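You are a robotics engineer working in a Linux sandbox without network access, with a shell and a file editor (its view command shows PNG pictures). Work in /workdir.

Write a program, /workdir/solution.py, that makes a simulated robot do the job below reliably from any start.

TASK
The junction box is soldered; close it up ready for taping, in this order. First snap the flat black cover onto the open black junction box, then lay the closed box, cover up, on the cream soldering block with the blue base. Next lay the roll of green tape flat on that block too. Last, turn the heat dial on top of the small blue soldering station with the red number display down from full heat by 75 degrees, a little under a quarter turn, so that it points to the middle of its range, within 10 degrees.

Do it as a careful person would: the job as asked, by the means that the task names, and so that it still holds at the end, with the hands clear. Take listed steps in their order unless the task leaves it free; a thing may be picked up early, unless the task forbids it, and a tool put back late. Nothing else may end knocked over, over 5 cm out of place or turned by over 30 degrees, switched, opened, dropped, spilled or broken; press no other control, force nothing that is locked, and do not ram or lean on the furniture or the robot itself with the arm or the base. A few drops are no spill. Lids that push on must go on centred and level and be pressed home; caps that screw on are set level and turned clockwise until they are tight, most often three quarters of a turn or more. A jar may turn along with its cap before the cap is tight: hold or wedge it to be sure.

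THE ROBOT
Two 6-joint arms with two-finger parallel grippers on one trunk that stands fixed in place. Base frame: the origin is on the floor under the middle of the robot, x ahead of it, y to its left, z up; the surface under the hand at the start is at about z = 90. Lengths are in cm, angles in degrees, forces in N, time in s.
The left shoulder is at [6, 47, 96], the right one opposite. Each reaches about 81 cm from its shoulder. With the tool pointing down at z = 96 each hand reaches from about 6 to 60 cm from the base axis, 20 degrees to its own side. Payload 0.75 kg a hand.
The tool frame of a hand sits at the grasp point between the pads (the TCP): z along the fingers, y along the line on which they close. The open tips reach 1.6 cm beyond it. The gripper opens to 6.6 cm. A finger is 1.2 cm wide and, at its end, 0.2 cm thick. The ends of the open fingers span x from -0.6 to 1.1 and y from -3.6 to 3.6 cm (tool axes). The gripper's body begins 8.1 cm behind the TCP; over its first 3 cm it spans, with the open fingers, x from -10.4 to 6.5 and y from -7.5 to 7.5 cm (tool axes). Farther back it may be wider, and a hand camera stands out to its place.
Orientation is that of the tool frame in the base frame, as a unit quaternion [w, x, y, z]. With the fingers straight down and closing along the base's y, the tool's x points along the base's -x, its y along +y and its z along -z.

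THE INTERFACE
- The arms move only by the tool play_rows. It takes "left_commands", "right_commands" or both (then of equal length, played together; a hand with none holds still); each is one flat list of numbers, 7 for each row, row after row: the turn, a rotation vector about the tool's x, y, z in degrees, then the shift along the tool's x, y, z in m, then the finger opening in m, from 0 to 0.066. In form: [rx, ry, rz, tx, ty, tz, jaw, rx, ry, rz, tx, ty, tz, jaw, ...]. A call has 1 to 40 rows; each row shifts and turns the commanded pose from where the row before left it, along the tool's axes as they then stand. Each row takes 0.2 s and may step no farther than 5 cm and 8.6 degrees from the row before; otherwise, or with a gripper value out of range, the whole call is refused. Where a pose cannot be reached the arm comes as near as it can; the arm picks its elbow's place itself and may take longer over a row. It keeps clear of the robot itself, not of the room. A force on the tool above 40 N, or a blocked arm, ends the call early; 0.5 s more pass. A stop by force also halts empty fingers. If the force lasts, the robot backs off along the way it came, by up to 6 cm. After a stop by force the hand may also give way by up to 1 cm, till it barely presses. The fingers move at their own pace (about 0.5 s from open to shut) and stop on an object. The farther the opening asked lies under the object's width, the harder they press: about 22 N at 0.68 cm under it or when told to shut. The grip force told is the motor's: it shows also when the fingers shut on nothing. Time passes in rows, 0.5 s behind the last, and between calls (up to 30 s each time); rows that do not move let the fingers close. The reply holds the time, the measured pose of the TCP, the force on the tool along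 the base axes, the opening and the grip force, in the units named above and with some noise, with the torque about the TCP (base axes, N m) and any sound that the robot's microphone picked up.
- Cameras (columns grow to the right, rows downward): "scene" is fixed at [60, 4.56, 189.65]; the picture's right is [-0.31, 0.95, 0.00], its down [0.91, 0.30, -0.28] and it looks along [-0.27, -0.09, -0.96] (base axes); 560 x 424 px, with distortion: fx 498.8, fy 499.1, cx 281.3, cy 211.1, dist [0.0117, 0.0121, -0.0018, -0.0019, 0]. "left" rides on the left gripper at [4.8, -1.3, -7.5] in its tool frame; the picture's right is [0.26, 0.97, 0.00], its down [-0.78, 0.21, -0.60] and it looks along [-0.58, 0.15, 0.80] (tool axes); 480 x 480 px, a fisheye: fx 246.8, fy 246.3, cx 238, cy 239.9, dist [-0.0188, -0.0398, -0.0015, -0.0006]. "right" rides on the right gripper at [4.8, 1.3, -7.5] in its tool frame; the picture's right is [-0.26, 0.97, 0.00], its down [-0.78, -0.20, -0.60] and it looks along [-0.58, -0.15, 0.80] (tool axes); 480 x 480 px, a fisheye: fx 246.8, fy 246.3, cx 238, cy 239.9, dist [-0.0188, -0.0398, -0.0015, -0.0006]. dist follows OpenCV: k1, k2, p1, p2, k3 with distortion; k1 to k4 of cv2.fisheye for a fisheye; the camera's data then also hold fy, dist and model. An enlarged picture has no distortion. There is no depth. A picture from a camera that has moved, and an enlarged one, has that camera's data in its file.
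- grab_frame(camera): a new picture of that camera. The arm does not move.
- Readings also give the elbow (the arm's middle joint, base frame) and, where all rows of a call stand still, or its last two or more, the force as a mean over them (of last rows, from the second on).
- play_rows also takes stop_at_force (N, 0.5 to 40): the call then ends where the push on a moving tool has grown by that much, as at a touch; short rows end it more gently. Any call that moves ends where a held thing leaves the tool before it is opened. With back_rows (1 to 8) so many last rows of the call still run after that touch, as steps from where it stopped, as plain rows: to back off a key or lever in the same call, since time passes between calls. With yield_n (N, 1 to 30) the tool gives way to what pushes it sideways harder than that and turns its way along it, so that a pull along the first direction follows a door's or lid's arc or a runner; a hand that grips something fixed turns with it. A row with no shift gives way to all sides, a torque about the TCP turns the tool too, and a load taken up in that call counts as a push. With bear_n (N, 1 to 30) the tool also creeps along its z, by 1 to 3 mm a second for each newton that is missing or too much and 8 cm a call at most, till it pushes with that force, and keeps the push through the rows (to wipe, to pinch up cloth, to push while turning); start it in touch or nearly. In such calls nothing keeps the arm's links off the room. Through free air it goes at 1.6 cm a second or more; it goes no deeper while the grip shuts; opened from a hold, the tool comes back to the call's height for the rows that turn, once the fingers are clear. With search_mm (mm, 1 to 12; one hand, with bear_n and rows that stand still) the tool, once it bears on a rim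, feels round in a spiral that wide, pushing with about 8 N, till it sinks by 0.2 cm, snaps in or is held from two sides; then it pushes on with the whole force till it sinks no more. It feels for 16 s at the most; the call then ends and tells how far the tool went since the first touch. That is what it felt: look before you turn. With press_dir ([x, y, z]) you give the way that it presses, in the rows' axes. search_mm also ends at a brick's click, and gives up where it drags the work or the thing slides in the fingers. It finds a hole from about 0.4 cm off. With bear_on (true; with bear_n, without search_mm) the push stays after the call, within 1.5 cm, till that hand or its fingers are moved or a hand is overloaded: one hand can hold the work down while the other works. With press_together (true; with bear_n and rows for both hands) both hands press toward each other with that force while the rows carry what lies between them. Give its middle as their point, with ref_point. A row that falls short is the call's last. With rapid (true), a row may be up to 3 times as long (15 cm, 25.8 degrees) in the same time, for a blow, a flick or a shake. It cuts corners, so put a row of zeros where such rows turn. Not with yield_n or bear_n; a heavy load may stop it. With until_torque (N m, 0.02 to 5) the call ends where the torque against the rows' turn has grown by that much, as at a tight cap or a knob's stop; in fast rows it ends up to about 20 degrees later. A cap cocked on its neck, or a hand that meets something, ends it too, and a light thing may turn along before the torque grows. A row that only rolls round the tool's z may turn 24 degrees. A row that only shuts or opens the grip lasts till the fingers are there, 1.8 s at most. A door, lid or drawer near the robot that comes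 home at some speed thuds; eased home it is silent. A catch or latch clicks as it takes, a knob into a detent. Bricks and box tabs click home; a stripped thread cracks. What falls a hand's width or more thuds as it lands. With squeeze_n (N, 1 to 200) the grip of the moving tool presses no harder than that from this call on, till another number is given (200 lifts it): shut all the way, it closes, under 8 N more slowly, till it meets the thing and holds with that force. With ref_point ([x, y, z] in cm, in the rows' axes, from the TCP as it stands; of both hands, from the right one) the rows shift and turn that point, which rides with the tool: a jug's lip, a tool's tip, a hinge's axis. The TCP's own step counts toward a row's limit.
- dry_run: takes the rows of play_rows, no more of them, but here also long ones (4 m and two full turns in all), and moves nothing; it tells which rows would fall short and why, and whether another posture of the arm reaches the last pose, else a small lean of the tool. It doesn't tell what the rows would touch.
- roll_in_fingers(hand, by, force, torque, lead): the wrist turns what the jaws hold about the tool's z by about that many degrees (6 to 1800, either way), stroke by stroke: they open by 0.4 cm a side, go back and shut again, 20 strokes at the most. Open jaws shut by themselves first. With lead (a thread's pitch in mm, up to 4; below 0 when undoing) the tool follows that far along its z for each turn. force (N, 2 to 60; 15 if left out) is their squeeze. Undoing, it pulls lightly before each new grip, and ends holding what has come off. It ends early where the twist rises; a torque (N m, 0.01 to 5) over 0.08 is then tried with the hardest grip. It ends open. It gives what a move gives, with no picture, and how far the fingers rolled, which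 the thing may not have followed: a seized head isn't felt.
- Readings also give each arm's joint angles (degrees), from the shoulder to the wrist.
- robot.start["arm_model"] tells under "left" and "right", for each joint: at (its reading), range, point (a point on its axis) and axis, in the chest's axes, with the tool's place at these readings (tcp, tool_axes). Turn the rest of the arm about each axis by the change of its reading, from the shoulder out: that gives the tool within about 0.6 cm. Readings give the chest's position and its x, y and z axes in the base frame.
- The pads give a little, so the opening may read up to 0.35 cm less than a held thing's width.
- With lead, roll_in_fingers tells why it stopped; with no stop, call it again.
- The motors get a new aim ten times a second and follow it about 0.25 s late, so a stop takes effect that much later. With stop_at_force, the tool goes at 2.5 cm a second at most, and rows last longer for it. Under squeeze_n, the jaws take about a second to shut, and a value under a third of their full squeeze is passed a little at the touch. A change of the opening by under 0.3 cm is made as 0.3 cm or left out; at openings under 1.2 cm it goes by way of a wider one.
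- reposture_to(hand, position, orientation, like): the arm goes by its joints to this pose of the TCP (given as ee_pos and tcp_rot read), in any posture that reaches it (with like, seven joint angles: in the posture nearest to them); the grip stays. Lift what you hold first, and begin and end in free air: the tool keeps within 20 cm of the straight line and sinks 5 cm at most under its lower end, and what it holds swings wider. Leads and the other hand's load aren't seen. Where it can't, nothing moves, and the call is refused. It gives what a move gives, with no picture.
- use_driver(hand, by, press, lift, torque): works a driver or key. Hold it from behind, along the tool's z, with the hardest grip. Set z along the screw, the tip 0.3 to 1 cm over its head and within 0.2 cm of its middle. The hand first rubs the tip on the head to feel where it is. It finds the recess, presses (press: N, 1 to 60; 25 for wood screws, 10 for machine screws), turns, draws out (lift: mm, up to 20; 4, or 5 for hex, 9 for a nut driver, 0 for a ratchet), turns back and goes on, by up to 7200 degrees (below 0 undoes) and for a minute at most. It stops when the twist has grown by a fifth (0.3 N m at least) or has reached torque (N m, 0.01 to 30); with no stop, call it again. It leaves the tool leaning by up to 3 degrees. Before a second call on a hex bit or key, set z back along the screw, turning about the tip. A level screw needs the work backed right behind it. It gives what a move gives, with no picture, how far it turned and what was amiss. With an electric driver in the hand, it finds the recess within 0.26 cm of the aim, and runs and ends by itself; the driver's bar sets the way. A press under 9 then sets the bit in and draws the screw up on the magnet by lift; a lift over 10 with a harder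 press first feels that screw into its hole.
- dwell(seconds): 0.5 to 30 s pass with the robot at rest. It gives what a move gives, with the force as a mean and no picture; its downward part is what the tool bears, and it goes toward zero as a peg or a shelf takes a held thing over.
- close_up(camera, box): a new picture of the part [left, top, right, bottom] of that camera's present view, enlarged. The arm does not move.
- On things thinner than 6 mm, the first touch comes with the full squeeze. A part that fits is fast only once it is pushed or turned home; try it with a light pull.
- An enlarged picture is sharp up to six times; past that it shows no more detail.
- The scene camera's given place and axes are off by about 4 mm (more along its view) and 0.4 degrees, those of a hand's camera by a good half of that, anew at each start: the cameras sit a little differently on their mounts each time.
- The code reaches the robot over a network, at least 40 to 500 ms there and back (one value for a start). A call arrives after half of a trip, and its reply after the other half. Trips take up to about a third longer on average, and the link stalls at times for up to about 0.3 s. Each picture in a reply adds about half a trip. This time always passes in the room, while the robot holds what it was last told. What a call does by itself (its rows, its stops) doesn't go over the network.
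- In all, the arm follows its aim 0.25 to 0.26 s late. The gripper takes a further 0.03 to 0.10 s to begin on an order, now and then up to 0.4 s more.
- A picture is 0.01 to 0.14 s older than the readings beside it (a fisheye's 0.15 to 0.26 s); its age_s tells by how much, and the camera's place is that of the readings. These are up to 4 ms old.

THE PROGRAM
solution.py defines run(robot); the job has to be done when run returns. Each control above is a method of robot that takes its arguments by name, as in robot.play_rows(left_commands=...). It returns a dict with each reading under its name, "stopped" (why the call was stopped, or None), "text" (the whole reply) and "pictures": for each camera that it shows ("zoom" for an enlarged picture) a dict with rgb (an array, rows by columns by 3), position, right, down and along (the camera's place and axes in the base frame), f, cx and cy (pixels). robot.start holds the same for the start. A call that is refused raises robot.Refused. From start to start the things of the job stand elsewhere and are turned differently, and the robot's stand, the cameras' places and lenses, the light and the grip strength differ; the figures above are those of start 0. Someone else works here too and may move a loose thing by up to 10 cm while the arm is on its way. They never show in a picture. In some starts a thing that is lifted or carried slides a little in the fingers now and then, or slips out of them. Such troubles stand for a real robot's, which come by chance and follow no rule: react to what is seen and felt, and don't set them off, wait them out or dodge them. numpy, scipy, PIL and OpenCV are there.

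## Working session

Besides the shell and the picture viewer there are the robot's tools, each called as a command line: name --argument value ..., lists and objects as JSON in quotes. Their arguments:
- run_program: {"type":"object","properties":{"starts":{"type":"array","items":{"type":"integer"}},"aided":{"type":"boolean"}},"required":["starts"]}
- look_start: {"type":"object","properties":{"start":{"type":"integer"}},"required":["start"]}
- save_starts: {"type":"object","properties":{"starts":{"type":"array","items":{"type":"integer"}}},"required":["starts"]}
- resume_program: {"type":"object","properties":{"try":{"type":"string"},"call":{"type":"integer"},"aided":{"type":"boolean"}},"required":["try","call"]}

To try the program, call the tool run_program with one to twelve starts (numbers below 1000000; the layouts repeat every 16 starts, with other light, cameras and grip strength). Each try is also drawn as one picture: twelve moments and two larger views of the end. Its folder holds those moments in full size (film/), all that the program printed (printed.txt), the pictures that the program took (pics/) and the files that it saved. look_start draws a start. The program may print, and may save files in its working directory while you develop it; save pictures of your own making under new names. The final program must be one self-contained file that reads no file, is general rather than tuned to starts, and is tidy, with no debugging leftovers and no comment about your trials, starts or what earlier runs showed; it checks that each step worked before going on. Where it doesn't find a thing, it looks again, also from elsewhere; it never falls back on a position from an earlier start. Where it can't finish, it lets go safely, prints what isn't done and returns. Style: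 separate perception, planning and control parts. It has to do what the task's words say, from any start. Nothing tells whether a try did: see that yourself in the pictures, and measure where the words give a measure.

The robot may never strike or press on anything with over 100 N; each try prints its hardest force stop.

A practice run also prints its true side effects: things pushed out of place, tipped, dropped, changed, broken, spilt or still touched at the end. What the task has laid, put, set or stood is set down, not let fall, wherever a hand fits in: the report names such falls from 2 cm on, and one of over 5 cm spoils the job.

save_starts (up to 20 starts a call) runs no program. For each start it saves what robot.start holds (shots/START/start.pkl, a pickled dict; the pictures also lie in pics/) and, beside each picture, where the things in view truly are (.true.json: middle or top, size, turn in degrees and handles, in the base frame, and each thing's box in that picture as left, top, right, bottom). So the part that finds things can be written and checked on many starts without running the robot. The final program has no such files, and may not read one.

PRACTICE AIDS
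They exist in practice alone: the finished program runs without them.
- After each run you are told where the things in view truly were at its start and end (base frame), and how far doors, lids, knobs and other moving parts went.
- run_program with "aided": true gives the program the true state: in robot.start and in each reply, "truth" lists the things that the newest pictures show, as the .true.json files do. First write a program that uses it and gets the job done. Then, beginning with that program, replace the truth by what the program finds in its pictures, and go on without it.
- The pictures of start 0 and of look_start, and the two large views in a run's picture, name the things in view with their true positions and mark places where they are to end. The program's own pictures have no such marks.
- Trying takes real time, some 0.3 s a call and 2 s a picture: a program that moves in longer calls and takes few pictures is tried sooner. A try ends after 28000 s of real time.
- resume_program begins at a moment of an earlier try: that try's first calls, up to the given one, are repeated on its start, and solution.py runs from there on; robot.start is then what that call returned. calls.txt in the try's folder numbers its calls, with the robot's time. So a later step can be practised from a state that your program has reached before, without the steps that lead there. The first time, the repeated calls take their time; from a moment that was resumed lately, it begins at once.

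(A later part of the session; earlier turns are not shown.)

View /workdir/view/scenes0.png

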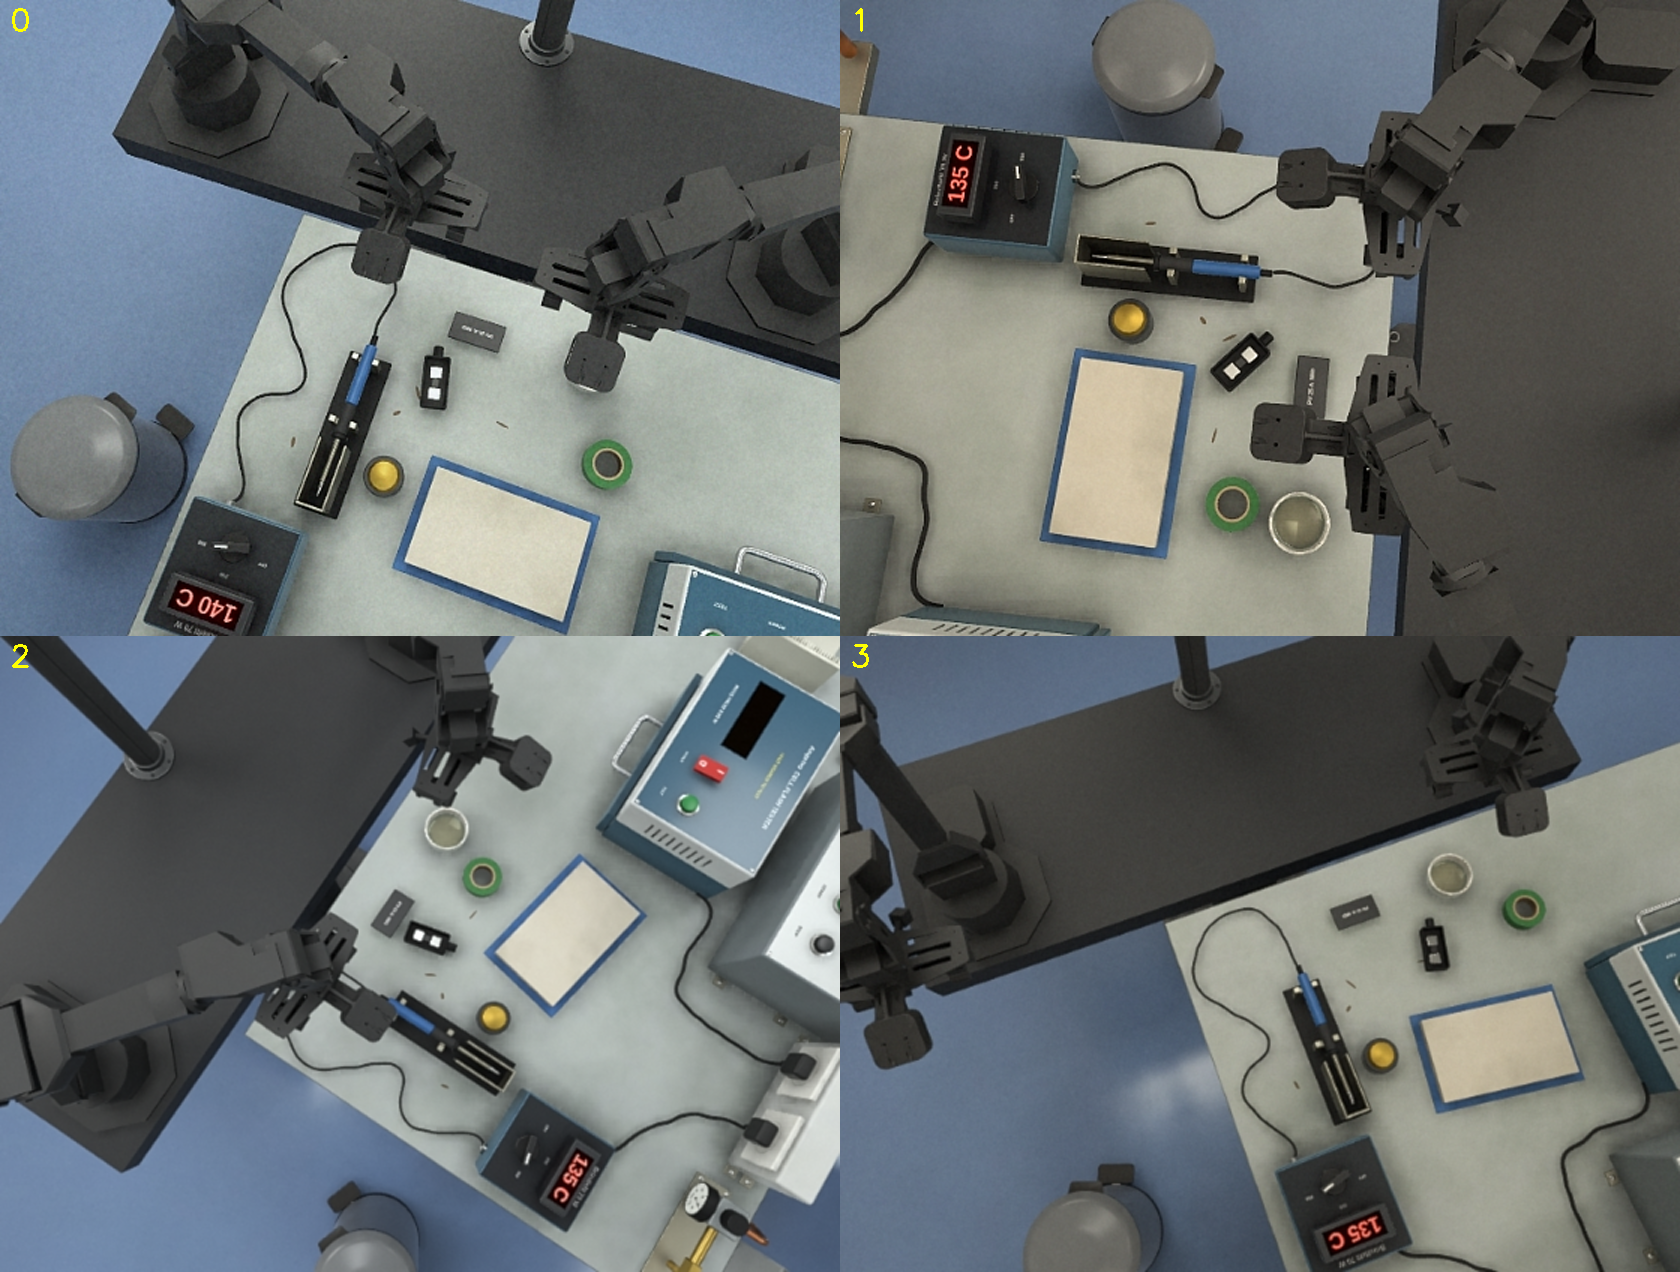

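View /workdir/view/scenes1.png

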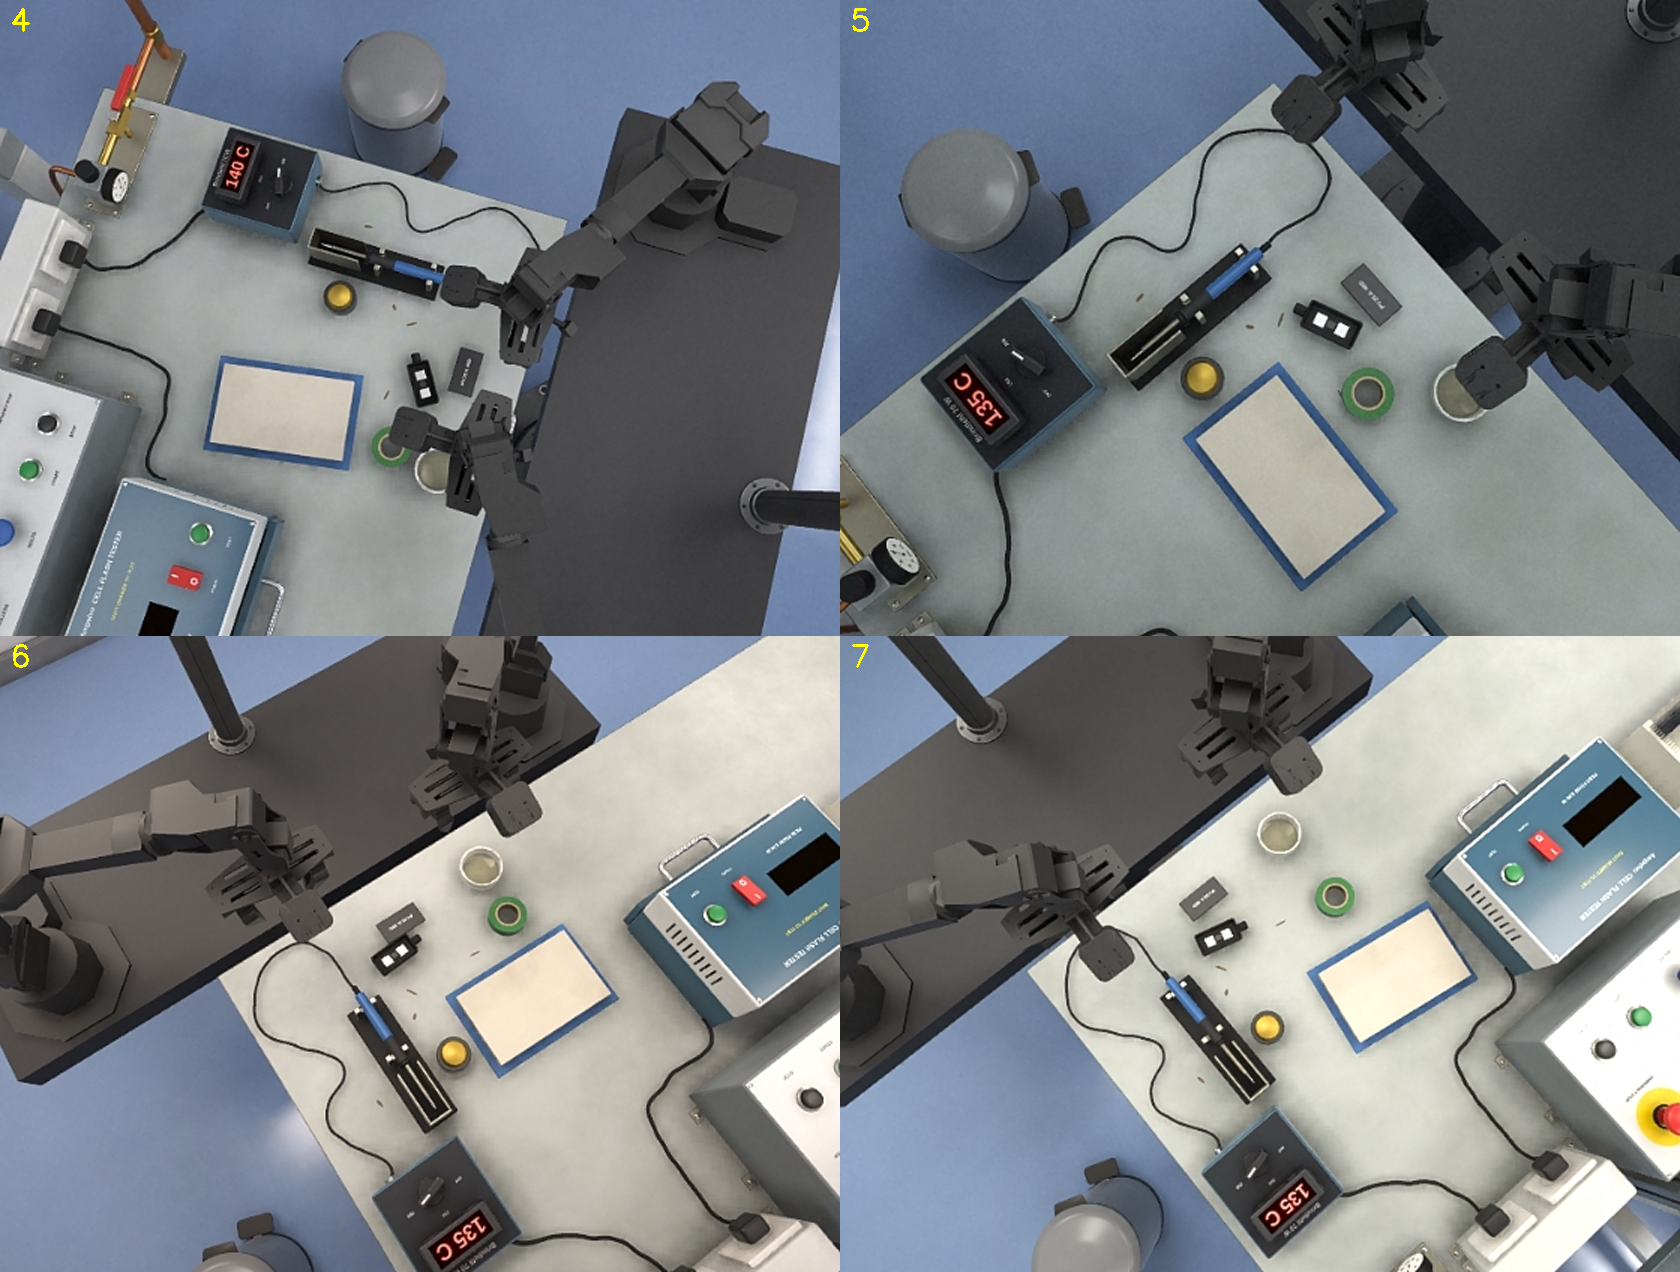

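View /workdir/view/scenes2.png

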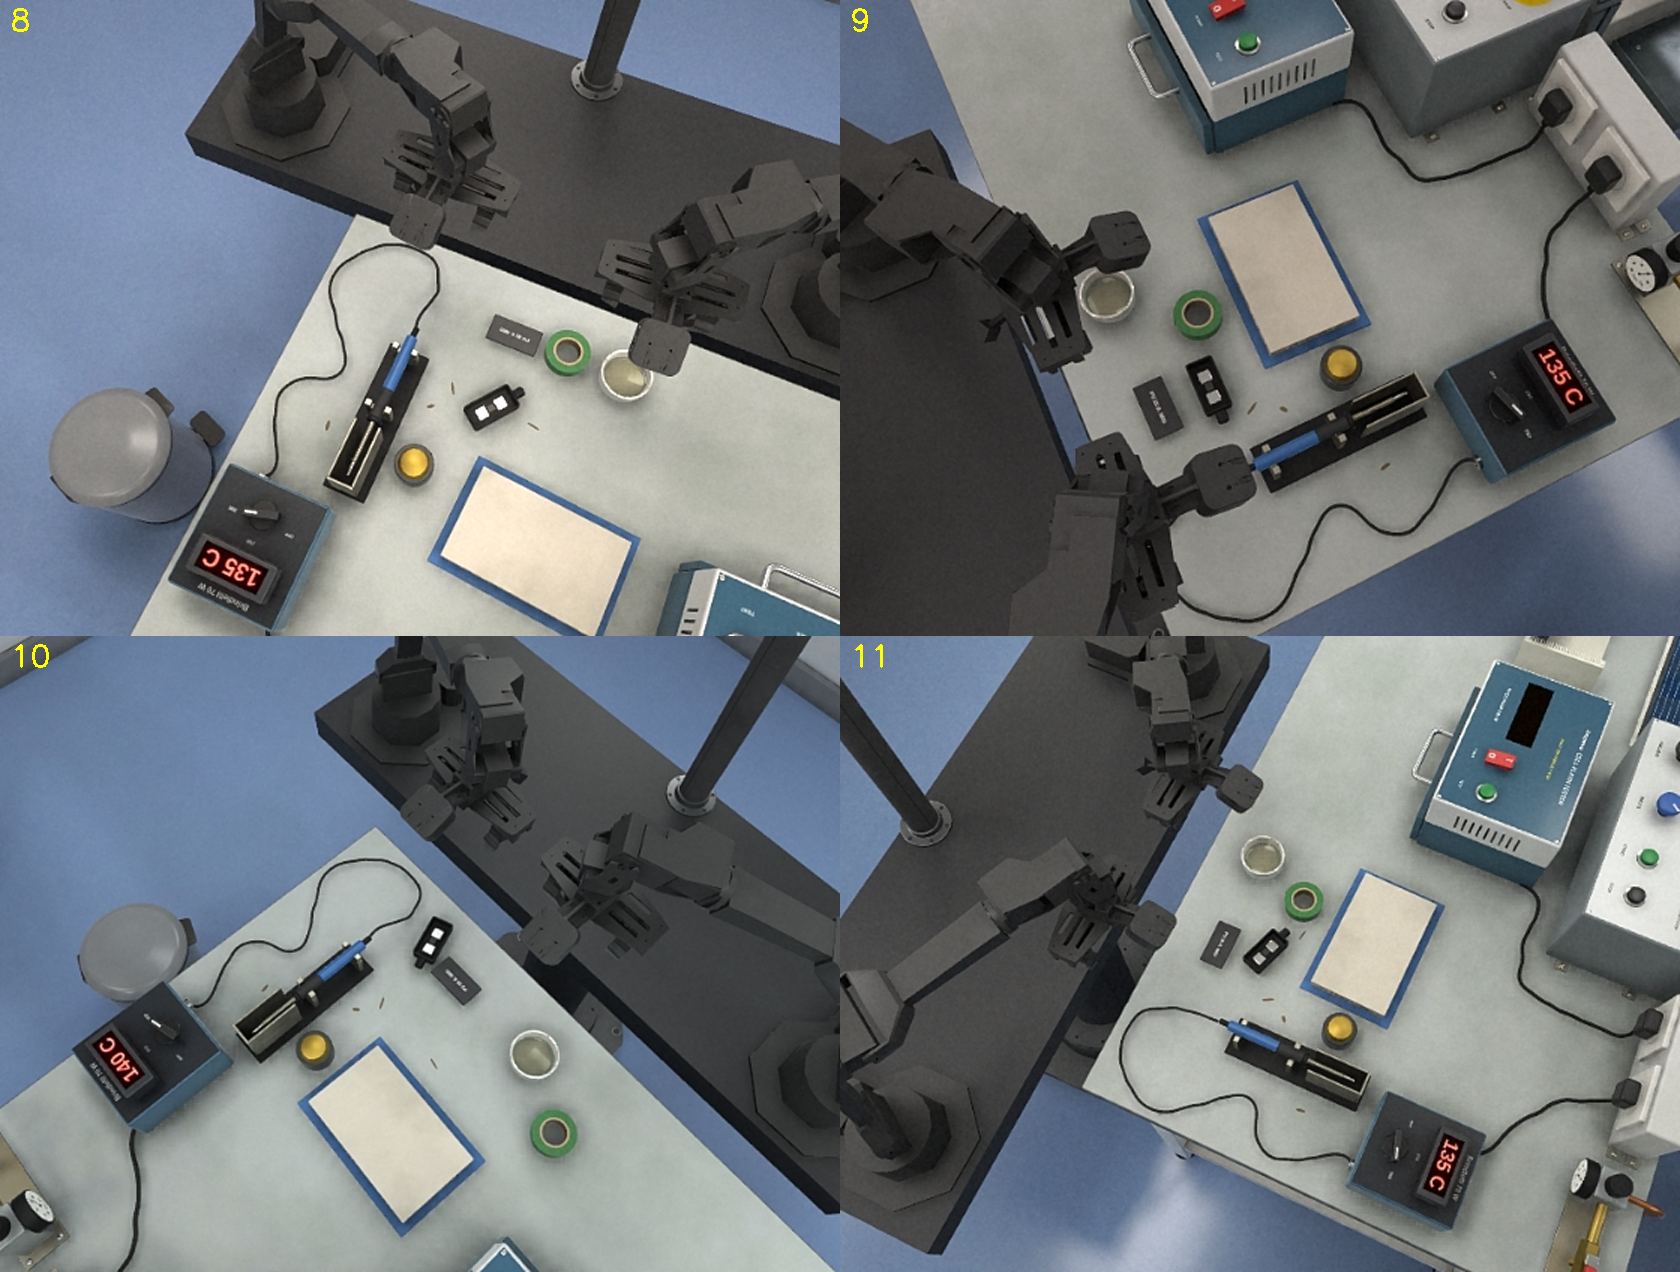

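View /workdir/view/scenes3.png

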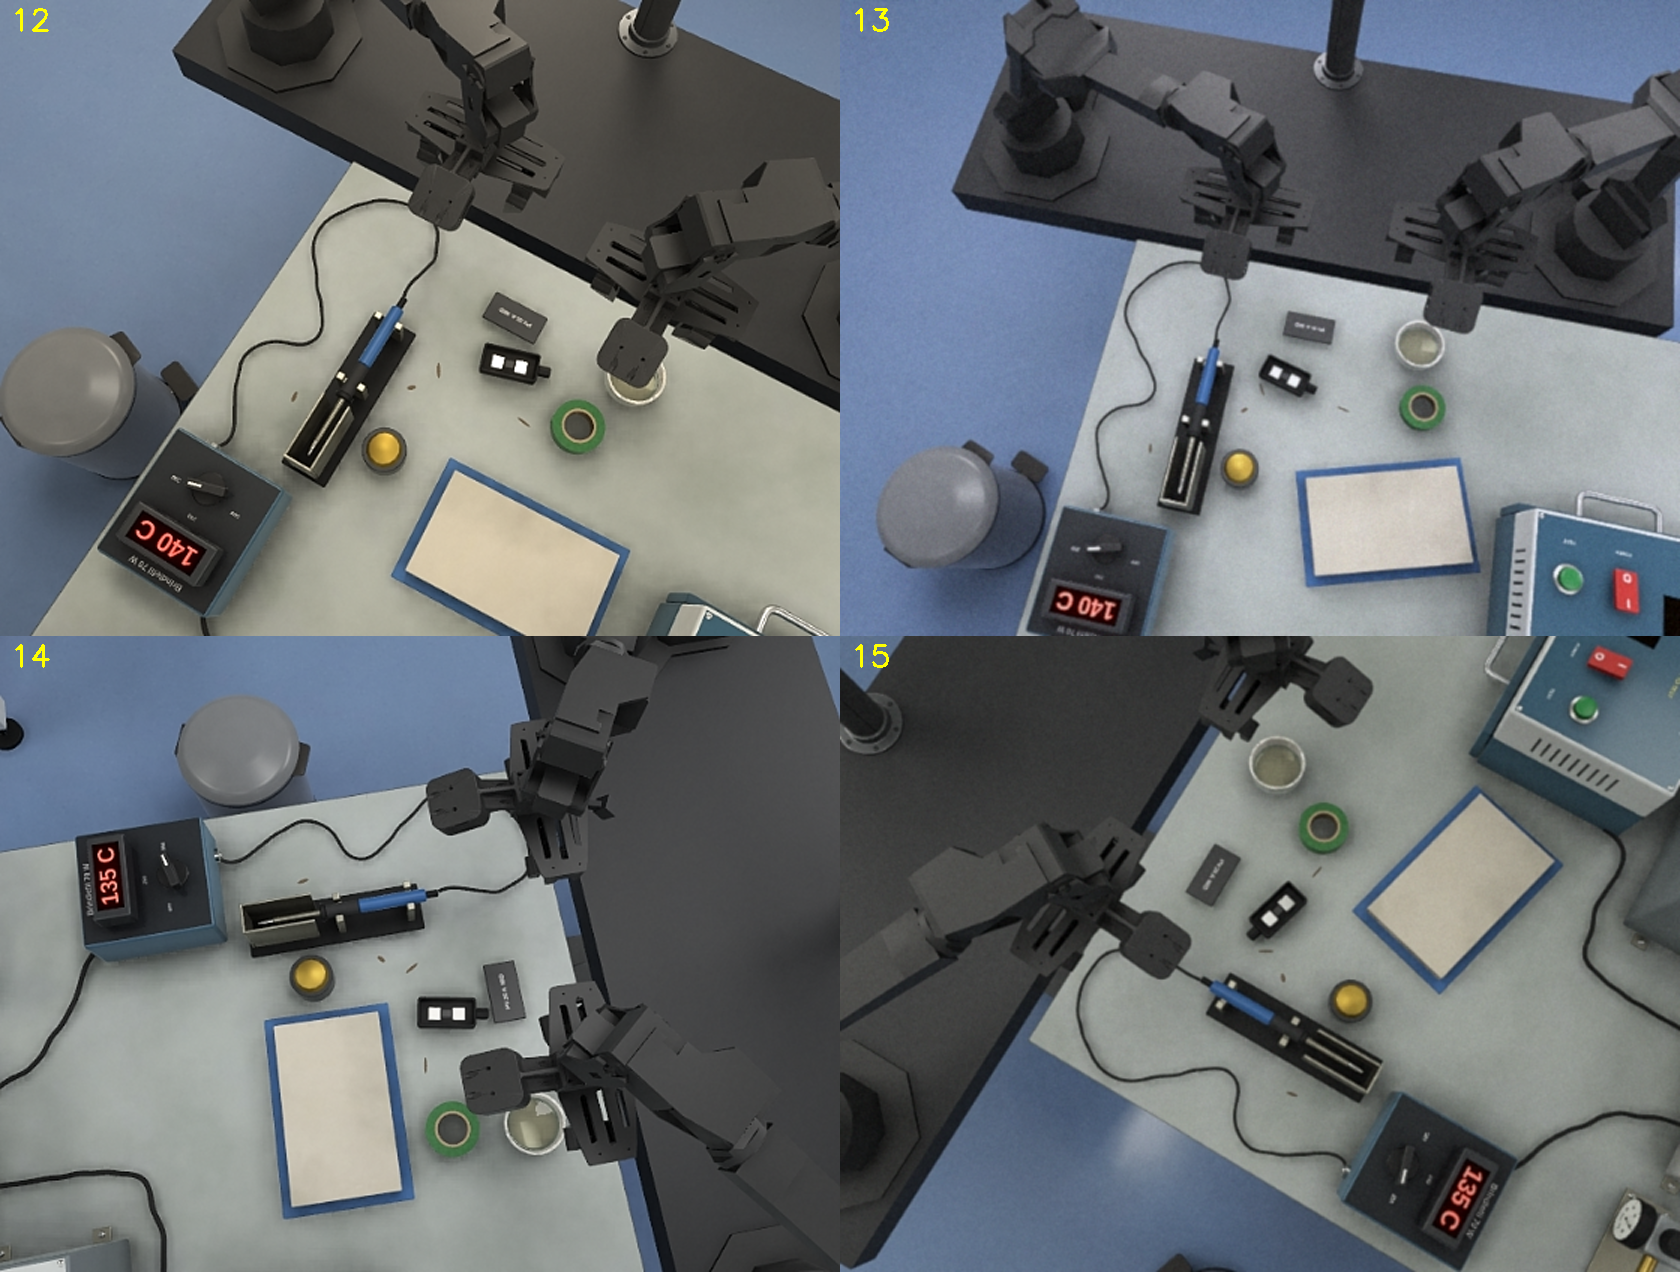

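```bash
cd /workdir; python3 -c "
import json,pickle
for i in range(20):
    T={}
    for c in ['scene','left','right']:
        for t in json.load(open(f'shots/{i}/pics/000_{c}.true.json'))['things']:
            T[t['name']+('_top' if 'top' in t else '')]=t
    d=pickle.load(open(f'shots/{i}/start.pkl','rb'))
    print('---',i,'cam',d['pictures']['scene']['position'],d['pictures']['scene']['f'],'L',d['left_ee_pos'],'R',d['right_ee_pos'],d['chest position'])
    for n,t in T.items():
        if n in('soldering iron cord','grey bench drawer','soldering iron','soldering block_top'): continue
        print('   ',n,t.get('centre'),t.get('size'),t.get('yaw'),t.get('now',''))
"
```

```text
--- 0 cam [ 60.     4.56 189.65] 498.8 L [31.63, 16.05, 109.63] R [28.29, -6.62, 109.56] [-0.01, 0.01, 95.99]
    middle junction box [39.9, 0.6, 90.8] [8.5, 3.6, 1.7] -167.0 
    insulating tape [43.8, 25.3, 90.9] [6.2, 6.2, 1.9] 168.0 
    soldering heat dial [68.0, -15.0, 98.5] None None 75.0
    flux dish [32.0, 20.0, 91.4] [7.0, 6.8, 2.8] -90.0 
    middle junction box lid [32.0, 4.0, 90.3] [7.3, 3.9, 0.7] -90.0 
    soldering iron stand [50.8, -8.5, 93.6] [6.0, 21.5, 7.2] -90.0 
    soldering block [57.5, 14.7, 91.0] [23.0, 15.0, 2.0] -91.0 
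    soldering tip cleaner [54.5, -1.5, 92.1] [5.2, 5.2, 4.2] -90.0 
    test button [60.5, 37.5, 105.6] None None -0.0
--- 1 cam [ 36.42  15.83 190.72] 549.7 L [26.67, 11.5, 109.62] R [26.66, -11.46, 109.56] [0.01, 0.01, 96.01]
    middle junction box [40.3, 1.4, 90.8] [8.5, 3.6, 1.7] -131.0 
    insulating tape [39.9, 18.7, 90.9] [6.2, 6.2, 1.9] -178.0 
    soldering heat dial [68.0, -15.0, 98.5] None None 75.0
    middle junction box lid [32.0, 4.0, 90.3] [7.3, 3.9, 0.7] -90.0 
    flux dish [32.0, 20.0, 91.4] [7.0, 6.8, 2.8] -90.0 
    soldering iron stand [50.7, -8.5, 93.6] [6.0, 21.5, 7.2] -90.0 
    soldering block [54.0, 14.0, 91.0] [23.0, 15.0, 2.0] -92.0 
    soldering tip cleaner [54.5, -1.5, 92.1] [5.2, 5.2, 4.2] -90.0 
    test button [60.5, 37.5, 105.6] None None -0.0
--- 2 cam [ 46.29 -14.21 188.89] 413.1 L [31.29, 16.69, 109.68] R [31.4, -16.42, 109.6] [0.0, -0.0, 96.0]
    middle junction box [39.6, -1.2, 90.8] [8.5, 3.6, 1.7] 13.0 
    insulating tape [41.0, 11.8, 90.9] [6.2, 6.2, 1.9] -81.0 
    soldering heat dial [68.0, -20.0, 98.5] None None 75.0
    flux dish [32.0, 15.0, 91.4] [7.0, 6.8, 2.8] -90.0 
    middle junction box lid [32.0, -1.0, 90.3] [7.3, 3.9, 0.7] -90.0 
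    soldering iron stand [50.7, -13.5, 93.6] [6.0, 21.5, 7.2] -90.0 
    soldering tip cleaner [54.5, -6.5, 92.1] [5.2, 5.2, 4.2] -90.0 
    soldering block [57.3, 11.4, 91.0] [23.0, 15.0, 2.0] 79.0 
    test button [60.5, 32.5, 105.6] None None -0.0
    cell tester power switch [60.5, 38.5, 105.7] None None 8.0
    cell tester drawer [60.2, 42.5, 93.1] None None 0.0
    soldering station [71.5, -20.0, 95.1] [14.0, 15.0, 10.3] -90.0 
--- 3 cam [ 60.44 -17.41 194.12] 458.8 L [28.04, 21.66, 114.68] R [30.05, -47.0, 115.86] [-0.01, 0.01, 96.02]
    middle junction box [41.3, 18.4, 90.8] [8.5, 3.6, 1.7] 165.0 
    insulating tape [41.1, 34.1, 90.9] [6.2, 6.2, 1.9] -26.0 
    soldering heat dial [68.0, -10.0, 98.5] None None 75.0
    flux dish [32.0, 25.0, 91.4] [7.0, 6.8, 2.8] -90.0 
    middle junction box lid [32.0, 9.0, 90.3] [7.3, 3.9, 0.7] -90.0 
    test button [60.5, 42.5, 105.6] None None -0.0
    soldering block [59.3, 20.7, 91.0] [23.0, 15.0, 2.0] 82.0 
    soldering tip cleaner [54.5, 3.5, 92.1] [5.2, 5.2, 4.2] -90.0 
    soldering iron stand [50.8, -3.5, 93.6] [6.0, 21.5, 7.2] -90.0 
--- 4 cam [ 34.15  11.71 223.92] 566.8 L [28.09, 7.28, 109.59] R [26.48, -11.87, 109.65] [0.0, 0.01, 96.0]
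    middle junction box [38.4, -2.8, 90.8] [8.5, 3.6, 1.7] -59.0 
    insulating tape [39.8, 8.6, 90.9] [6.2, 6.2, 1.9] 88.0 
    soldering heat dial [68.0, -25.0, 98.5] None None 75.0
    flux dish [32.0, 10.0, 91.4] [7.0, 6.8, 2.8] -90.0 
    middle junction box lid [32.0, -6.0, 90.3] [7.3, 3.9, 0.7] -90.0 
    soldering iron stand [50.8, -18.5, 93.6] [6.0, 21.5, 7.2] -90.0 
    soldering tip cleaner [54.5, -11.5, 92.1] [5.2, 5.2, 4.2] -90.0 
    soldering block [57.6, 8.3, 91.0] [23.0, 15.0, 2.0] -171.0 
    test button [60.5, 27.5, 105.6] None None -0.0
    cell tester power switch [60.5, 33.5, 105.7] None None 8.0
--- 5 cam [ 57.3    7.67 188.5 ] 534.7 L [31.32, 16.63, 109.72] R [27.22, -10.06, 109.59] [-0.01, 0.01, 96.01]
    middle junction box [43.6, 2.9, 90.8] [8.5, 3.6, 1.7] -67.0 
    insulating tape [45.5, 12.8, 90.9] [6.2, 6.2, 1.9] 96.0 
    soldering heat dial [73.0, -15.0, 98.5] None None 75.0
    flux dish [37.0, 20.0, 91.4] [7.0, 6.8, 2.8] -90.0 
    middle junction box lid [37.0, 4.0, 90.3] [7.3, 3.9, 0.7] -90.0 
    soldering block [59.0, 14.0, 91.0] [23.0, 15.0, 2.0] -92.0 
    soldering iron stand [55.7, -8.5, 93.6] [6.0, 21.5, 7.2] -90.0 
    soldering tip cleaner [59.5, -1.5, 92.1] [5.2, 5.2, 4.2] -90.0 
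    test button [65.5, 37.5, 105.6] None None -0.0
    cell tester power switch [65.5, 43.5, 105.7] None None 8.0
--- 6 cam [ 63.65 -13.64 184.67] 412.2 L [31.31, 16.59, 112.67] R [27.08, -10.34, 109.58] [-0.01, 0.01, 95.98]
    middle junction box [36.1, 0.8, 90.8] [8.5, 3.6, 1.7] 93.0 
    insulating tape [41.0, 18.8, 90.9] [6.2, 6.2, 1.9] 106.0 
    soldering heat dial [68.0, -15.0, 98.5] None None 75.0
    flux dish [32.0, 20.0, 91.4] [7.0, 6.8, 2.8] -90.0 
    middle junction box lid [32.0, 4.0, 90.3] [7.3, 3.9, 0.7] -90.0 
    soldering iron stand [50.7, -8.5, 93.6] [6.0, 21.5, 7.2] -90.0 
    soldering block [54.0, 14.0, 91.0] [23.0, 15.0, 2.0] -92.0 
    soldering tip cleaner [54.5, -1.5, 92.1] [5.2, 5.2, 4.2] -90.0 
    test button [60.5, 37.5, 105.6] None None -0.0
    cell tester power switch [60.5, 43.5, 105.7] None None 8.0
--- 7 cam [ 56.75  -0.3  187.43] 408.5 L [27.67, 22.14, 114.67] R [28.58, -5.12, 109.55] [0.01, -0.01, 96.0]
    middle junction box [38.7, 7.5, 90.8] [8.5, 3.6, 1.7] 75.0 
    insulating tape [45.5, 25.3, 90.9] [6.2, 6.2, 1.9] -143.0 
    soldering heat dial [68.0, -10.0, 98.5] None None 75.0
    middle junction box lid [32.0, 9.0, 90.3] [7.3, 3.9, 0.7] -90.0 
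    flux dish [32.0, 25.0, 91.4] [7.0, 6.8, 2.8] -90.0 
    soldering iron stand [50.7, -3.5, 93.6] [6.0, 21.5, 7.2] -90.0 
    soldering tip cleaner [54.5, 3.5, 92.1] [5.2, 5.2, 4.2] -90.0 
    test button [60.5, 42.5, 105.6] None None -0.0
    soldering block [61.0, 24.1, 91.0] [23.0, 15.0, 2.0] -99.0 
    cell tester power switch [60.5, 48.5, 105.7] None None 8.0
--- 8 cam [ 69.21   6.5  186.17] 484.4 L [30.8, 17.59, 109.63] R [27.6, -8.9, 109.57] [-0.01, 0.01, 95.98]
    middle junction box [42.5, 5.4, 90.8] [8.5, 3.6, 1.7] 142.0 
    insulating tape [31.7, 11.7, 90.9] [6.2, 6.2, 1.9] 95.0 
    soldering heat dial [68.0, -15.0, 98.5] None None 75.0
    flux dish [32.0, 20.0, 91.4] [7.0, 6.8, 2.8] -90.0 
    middle junction box lid [32.0, 4.0, 90.3] [7.3, 3.9, 0.7] -90.0 
    soldering iron stand [50.7, -8.5, 93.6] [6.0, 21.5, 7.2] -90.0 
    soldering tip cleaner [54.5, -1.5, 92.1] [5.2, 5.2, 4.2] -90.0 
    soldering block [57.9, 16.7, 91.0] [23.0, 15.0, 2.0] 86.0 
    test button [60.5, 37.5, 105.6] None None -0.0
    cell tester power switch [60.5, 43.5, 105.7] None None 8.0
--- 9 cam [ 34.59 -21.5  184.97] 519.1 L [26.64, 11.49, 109.58] R [26.53, -11.86, 109.6] [-0.0, -0.01, 96.0]
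    middle junction box [38.8, 2.9, 90.8] [8.5, 3.6, 1.7] -92.0 
    insulating tape [41.4, 12.8, 90.9] [6.2, 6.2, 1.9] -95.0 
    soldering heat dial [68.0, -15.0, 98.5] None None 75.0
    flux dish [32.0, 20.0, 91.4] [7.0, 6.8, 2.8] -90.0 
    middle junction box lid [32.0, 4.0, 90.3] [7.3, 3.9, 0.7] -90.0 
    soldering iron stand [50.7, -8.5, 93.6] [6.0, 21.5, 7.2] -90.0 
    soldering block [54.0, 14.0, 91.0] [23.0, 15.0, 2.0] -92.0 
    soldering tip cleaner [54.5, -1.5, 92.1] [5.2, 5.2, 4.2] -90.0 
    test button [60.5, 37.5, 105.6] None None -0.0
--- 10 cam [ 66.19  22.36 189.6 ] 467.5 L [27.42, 9.6, 113.07] R [27.05, -10.36, 112.31] [-0.01, -0.0, 96.0]
    middle junction box [35.9, -7.9, 90.8] [8.5, 3.6, 1.7] 20.0 
    insulating tape [42.6, 24.4, 90.9] [6.2, 6.2, 1.9] 81.0 
    soldering heat dial [73.0, -20.0, 98.5] None None 75.0
    flux dish [37.0, 15.0, 91.4] [7.0, 6.8, 2.8] -90.0 
    middle junction box lid [37.0, -1.0, 90.3] [7.3, 3.9, 0.7] -90.0 
    soldering iron stand [55.7, -13.5, 93.6] [6.0, 21.5, 7.2] -90.0 
    soldering tip cleaner [59.5, -6.5, 92.1] [5.2, 5.2, 4.2] -90.0 
    soldering block [59.0, 9.0, 91.0] [23.0, 15.0, 2.0] -92.0 
--- 11 cam [ 62.81 -41.29 215.96] 566.8 L [27.23, 10.03, 109.65] R [25.99, -12.83, 109.63] [0.01, 0.01, 96.0]
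    middle junction box [44.2, 1.5, 90.8] [8.5, 3.6, 1.7] 71.0 
    insulating tape [46.0, 11.0, 90.9] [6.2, 6.2, 1.9] -90.0 
    soldering heat dial [73.0, -20.0, 98.5] None None 75.0
    flux dish [37.0, 15.0, 91.4] [7.0, 6.8, 2.8] -90.0 
    middle junction box lid [37.0, -1.0, 90.3] [7.3, 3.9, 0.7] -90.0 
    soldering iron stand [55.7, -13.5, 93.6] [6.0, 21.5, 7.2] -90.0 
    soldering block [59.0, 9.0, 91.0] [23.0, 15.0, 2.0] -92.0 
    soldering tip cleaner [59.5, -6.5, 92.1] [5.2, 5.2, 4.2] -90.0 
    test button [65.5, 32.5, 105.6] None None -0.0
--- 12 cam [ 66.05   9.48 185.85] 538.7 L [31.72, 15.95, 109.63] R [28.48, -5.59, 109.56] [-0.0, -0.01, 96.01]
    middle junction box [37.5, 6.9, 90.8] [8.5, 3.6, 1.7] 106.0 
    insulating tape [40.6, 16.8, 90.9] [6.2, 6.2, 1.9] 17.0 
    soldering heat dial [68.0, -15.0, 98.5] None None 75.0
    flux dish [32.0, 20.0, 91.4] [7.0, 6.8, 2.8] -90.0 
    middle junction box lid [32.0, 4.0, 90.3] [7.3, 3.9, 0.7] -90.0 
    soldering iron stand [50.7, -8.5, 93.6] [6.0, 21.5, 7.2] -90.0 
    soldering tip cleaner [54.5, -1.5, 92.1] [5.2, 5.2, 4.2] -90.0 
    soldering block [58.1, 17.2, 91.0] [23.0, 15.0, 2.0] -88.0 
    test button [60.5, 37.5, 105.6] None None -0.0
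--- 13 cam [ 67.43   5.03 187.53] 466.1 L [30.64, 17.74, 113.9] R [28.44, -5.8, 109.53] [0.0, -0.01, 96.0]
    middle junction box [40.3, 2.6, 90.8] [8.5, 3.6, 1.7] 75.0 
    insulating tape [40.8, 21.8, 90.9] [6.2, 6.2, 1.9] 77.0 
    soldering heat dial [68.0, -15.0, 98.5] None None 75.0
    middle junction box lid [32.0, 4.0, 90.3] [7.3, 3.9, 0.7] -90.0 
    flux dish [32.0, 20.0, 91.4] [7.0, 6.8, 2.8] -90.0 
    soldering iron stand [50.7, -8.5, 93.6] [6.0, 21.5, 7.2] -90.0 
    soldering tip cleaner [54.5, -1.5, 92.1] [5.2, 5.2, 4.2] -90.0 
    soldering block [56.9, 19.1, 91.0] [23.0, 15.0, 2.0] -74.0 
    test button [60.5, 37.5, 105.6] None None -0.0
    cell tester power switch [60.5, 43.5, 105.7] None None 8.0
--- 14 cam [ 46.71  21.44 186.54] 540.5 L [30.48, 18.06, 109.7] R [27.96, -7.84, 109.56] [0.01, 0.01, 95.98]
    middle junction box [38.7, 5.5, 90.8] [8.5, 3.6, 1.7] 169.0 
    insulating tape [41.3, 18.9, 90.9] [6.2, 6.2, 1.9] 88.0 
    soldering heat dial [68.0, -15.0, 98.5] None None 75.0
    flux dish [32.0, 20.0, 91.4] [7.0, 6.8, 2.8] -90.0 
    middle junction box lid [32.0, 4.0, 90.3] [7.3, 3.9, 0.7] -90.0 
    soldering iron stand [50.7, -8.5, 93.6] [6.0, 21.5, 7.2] -90.0 
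    soldering block [54.0, 14.0, 91.0] [23.0, 15.0, 2.0] -92.0 
    soldering tip cleaner [54.5, -1.5, 92.1] [5.2, 5.2, 4.2] -90.0 
    test button [60.5, 37.5, 105.6] None None -0.0
--- 15 cam [ 50.63 -15.13 189.13] 542.2 L [30.07, 18.78, 109.65] R [27.59, -9.04, 109.54] [0.01, 0.0, 96.02]
    middle junction box [41.1, 3.4, 90.8] [8.5, 3.6, 1.7] -106.0 
    insulating tape [41.0, 16.0, 90.9] [6.2, 6.2, 1.9] -90.0 
    soldering heat dial [68.0, -15.0, 98.5] None None 75.0
    flux dish [32.0, 20.0, 91.4] [7.0, 6.8, 2.8] -90.0 
    middle junction box lid [32.0, 4.0, 90.3] [7.3, 3.9, 0.7] -90.0 
    soldering iron stand [50.7, -8.5, 93.6] [6.0, 21.5, 7.2] -90.0 
    soldering tip cleaner [54.5, -1.5, 92.1] [5.2, 5.2, 4.2] -90.0 
    soldering block [59.3, 18.0, 91.0] [23.0, 15.0, 2.0] 75.0 
    test button [60.5, 37.5, 105.6] None None -0.0
    cell tester power switch [60.5, 43.5, 105.7] None None 8.0
    cell tester drawer [60.2, 47.5, 93.1] None None 0.0
--- 16 cam [ 66.05  10.35 187.62] 514.4 L [30.87, 17.46, 112.03] R [27.37, -9.74, 109.63] [-0.03, 0.0, 96.0]
    middle junction box [39.9, 0.6, 90.8] [8.5, 3.6, 1.7] -167.0 
    insulating tape [43.8, 25.3, 90.9] [6.2, 6.2, 1.9] 168.0 
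    soldering heat dial [68.0, -15.0, 98.5] None None 75.0
    flux dish [32.0, 20.0, 91.4] [7.0, 6.8, 2.8] -90.0 
    middle junction box lid [32.0, 4.0, 90.3] [7.3, 3.9, 0.7] -90.0 
    soldering iron stand [50.7, -8.5, 93.6] [6.0, 21.5, 7.2] -90.0 
    soldering block [57.5, 14.7, 91.0] [23.0, 15.0, 2.0] -91.0 
    soldering tip cleaner [54.5, -1.5, 92.1] [5.2, 5.2, 4.2] -90.0 
    test button [60.5, 37.5, 105.6] None None -0.0
--- 17 cam [ 43.76  -0.53 191.32] 376.6 L [29.47, 19.73, 109.7] R [27.46, -9.31, 109.55] [0.02, -0.0, 95.99]
    middle junction box [40.3, 1.4, 90.8] [8.5, 3.6, 1.7] -131.0 
    insulating tape [39.9, 18.7, 90.9] [6.2, 6.2, 1.9] -178.0 
    soldering heat dial [68.0, -15.0, 98.5] None None 75.0
    flux dish [32.0, 20.0, 91.4] [7.0, 6.8, 2.8] -90.0 
    middle junction box lid [32.0, 4.0, 90.3] [7.3, 3.9, 0.7] -90.0 
    soldering iron stand [50.7, -8.5, 93.6] [6.0, 21.5, 7.2] -90.0 
    soldering block [54.0, 14.0, 91.0] [23.0, 15.0, 2.0] -92.0 
    soldering tip cleaner [54.5, -1.5, 92.1] [5.2, 5.2, 4.2] -90.0 
    test button [60.5, 37.5, 105.6] None None -0.0
    cell tester power switch [60.5, 43.5, 105.7] None None 8.0
--- 18 cam [ 55.36  -2.78 189.13] 439.7 L [26.86, 11.05, 109.64] R [27.51, -9.31, 109.56] [-0.01, 0.01, 95.99]
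    middle junction box [39.6, -1.2, 90.8] [8.5, 3.6, 1.7] 13.0 
    insulating tape [41.0, 11.8, 90.9] [6.2, 6.2, 1.9] -81.0 
    soldering heat dial [68.0, -20.0, 98.5] None None 75.0
    flux dish [32.0, 15.0, 91.4] [7.0, 6.8, 2.8] -90.0 
    middle junction box lid [32.0, -1.0, 90.3] [7.3, 3.9, 0.7] -90.0 
    soldering iron stand [50.7, -13.5, 93.6] [6.0, 21.5, 7.2] -90.0 
    soldering tip cleaner [54.5, -6.5, 92.1] [5.2, 5.2, 4.2] -90.0 
    soldering block [57.3, 11.4, 91.0] [23.0, 15.0, 2.0] 79.0 
    test button [60.5, 32.5, 105.6] None None -0.0
    cell tester power switch [60.5, 38.5, 105.7] None None 8.0
--- 19 cam [ 56.17  -8.48 188.08] 474.6 L [28.91, 20.45, 114.73] R [28.81, -3.6, 109.53] [-0.01, 0.02, 96.0]
    middle junction box [41.3, 18.4, 90.8] [8.5, 3.6, 1.7] 165.0 
    insulating tape [41.1, 34.1, 90.9] [6.2, 6.2, 1.9] -26.0 
    soldering heat dial [68.0, -10.0, 98.5] None None 75.0
    middle junction box lid [32.0, 9.0, 90.3] [7.3, 3.9, 0.7] -90.0 
    flux dish [32.0, 25.0, 91.4] [7.0, 6.8, 2.8] -90.0 
    soldering iron stand [50.8, -3.5, 93.6] [6.0, 21.5, 7.2] -90.0 
    soldering tip cleaner [54.5, 3.5, 92.1] [5.2, 5.2, 4.2] -90.0 
    soldering block [59.3, 20.7, 91.0] [23.0, 15.0, 2.0] 82.0 
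    test button [60.5, 42.5, 105.6] None None -0.0
    cell tester power switch [60.5, 48.5, 105.7] None None 8.0
```

```bash
cd /workdir; cat > dev/base.py <<'EOF'
import numpy as np, cv2, pickle, time
from scipy.spatial.transform import Rotation as Rot

def quat_to_mat(q):
    return Rot.from_quat([q[1], q[2], q[3], q[0]]).as_matrix()

def project(pic, pts):
    pts = np.atleast_2d(np.asarray(pts, float))
    R = np.array([pic['right'], pic['down'], pic['along']])
    c = (pts - pic['position']) @ R.T
    d = pic.get('dist'); fx = pic['f']; fy = pic.get('fy', fx)
    if pic.get('model') == 'fisheye':
        r = np.hypot(c[:, 0], c[:, 1]) + 1e-12
        t = np.arctan2(r, c[:, 2])
        td = t * (1 + d[0]*t**2 + d[1]*t**4 + d[2]*t**6 + d[3]*t**8)
        x, y = c[:, 0]*td/r, c[:, 1]*td/r
    else:
        x, y = c[:, 0]/c[:, 2], c[:, 1]/c[:, 2]
        if d is not None:
            r2 = x*x + y*y
            k = 1 + d[0]*r2 + d[1]*r2**2 + d[4]*r2**3
            x, y = x*k + 2*d[2]*x*y + d[3]*(r2+2*x*x), y*k + d[2]*(r2+2*y*y) + 2*d[3]*x*y
    return np.stack([fx*x + pic['cx'], fy*y + pic['cy']], 1)

def down(yaw=0.0):
    return Rot.from_euler('z', yaw, degrees=True).as_matrix() @ np.diag([-1., 1., -1.])

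class Arm:
    def __init__(s, robot, side):
        s.robot, s.side = robot, side
        s.last = robot.start
        s.p = np.array(robot.start[side+'_ee_pos']); s.R = quat_to_mat(robot.start[side+'_tcp_rot']); s.jaw = 6.6
    def rows(s, p, R, jaw, step=4.0, turn=8.0):
        rv = Rot.from_matrix(s.R.T @ R).as_rotvec()
        n = int(max(1, np.ceil(np.linalg.norm(p - s.p)/step), np.ceil(np.degrees(np.linalg.norm(rv))/turn)))
        out = []; Rc = s.R.copy()
        for i in range(n):
            out.append(list(np.degrees(rv)/n) + list(Rc.T @ (p - s.p)/n/100) + [jaw/100])
            Rc = Rc @ Rot.from_rotvec(rv/n).as_matrix()
        return out
    def move(s, p=None, R=None, jaw=None, step=4.0, still=0, **kw):
        p = s.p if p is None else np.array(p, float); R = s.R if R is None else R; jaw = s.jaw if jaw is None else jaw
        rows = s.rows(p, R, jaw, step) + [[0]*6+[jaw/100]]*still
        r = s.robot.play_rows(**{s.side+'_commands': [float(v) for row in rows for v in row]}, **kw)
        s.p, s.R, s.jaw, s.last = p, R, jaw, r
        return r
    def pos(s): return np.array(s.last[s.side+'_ee_pos'])
    def rot(s): return quat_to_mat(s.last[s.side+'_tcp_rot'])
EOF
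cat > dev/e1.py <<'EOF'
def run(robot):
    T = {t['name']: t for t in robot.start['truth'] if 'centre' in t}
    sc = robot.start['pictures']['scene']
    log = []
    for n in ['middle junction box', 'middle junction box lid', 'insulating tape', 'soldering heat dial']:
        u, v = project(sc, T[n]['centre'])[0]
        r = robot.close_up(camera='scene', box=[int(u-40), int(v-40), int(u+40), int(v+40)])
        log.append(r)
    print(r['text']); print(r.keys()); print({k: (v if k != 'rgb' else v.shape) for k, v in r['pictures']['zoom'].items()})
    a = Arm(robot, 'right')
    b = np.array(T['middle junction box']['centre'])
    r = a.move([b[0], b[1], 100], down(T['middle junction box']['yaw']+180))
    print(r['text']); print(r.keys(), r['pictures'].keys()); print('cmd', a.p)
    log.append(r)
    r = robot.grab_frame(camera='right'); log.append(r)
    print(r['text']); print(r.keys(), r['pictures'].keys())
    r = a.move([b[0], b[1], 96]); log.append(r)
    print(a.p, a.pos())
    r = robot.dwell(seconds=1); print(r['text'])
    r = robot.grab_frame(camera='right'); log.append(r)
    r = robot.close_up(camera='right', box=[120, 120, 360, 360]); log.append(r)
    print({k: (v if k != 'rgb' else v.shape) for k, v in r['pictures']['zoom'].items()})
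    r = robot.dry_run(right_commands=[0, 0, 0, -0.45, 0, -0.1, 0.06]); print(r)
    pickle.dump(log, open('log.pkl', 'wb'))
EOF
cat dev/base.py dev/e1.py > solution.py
```

```text
(no output)
```

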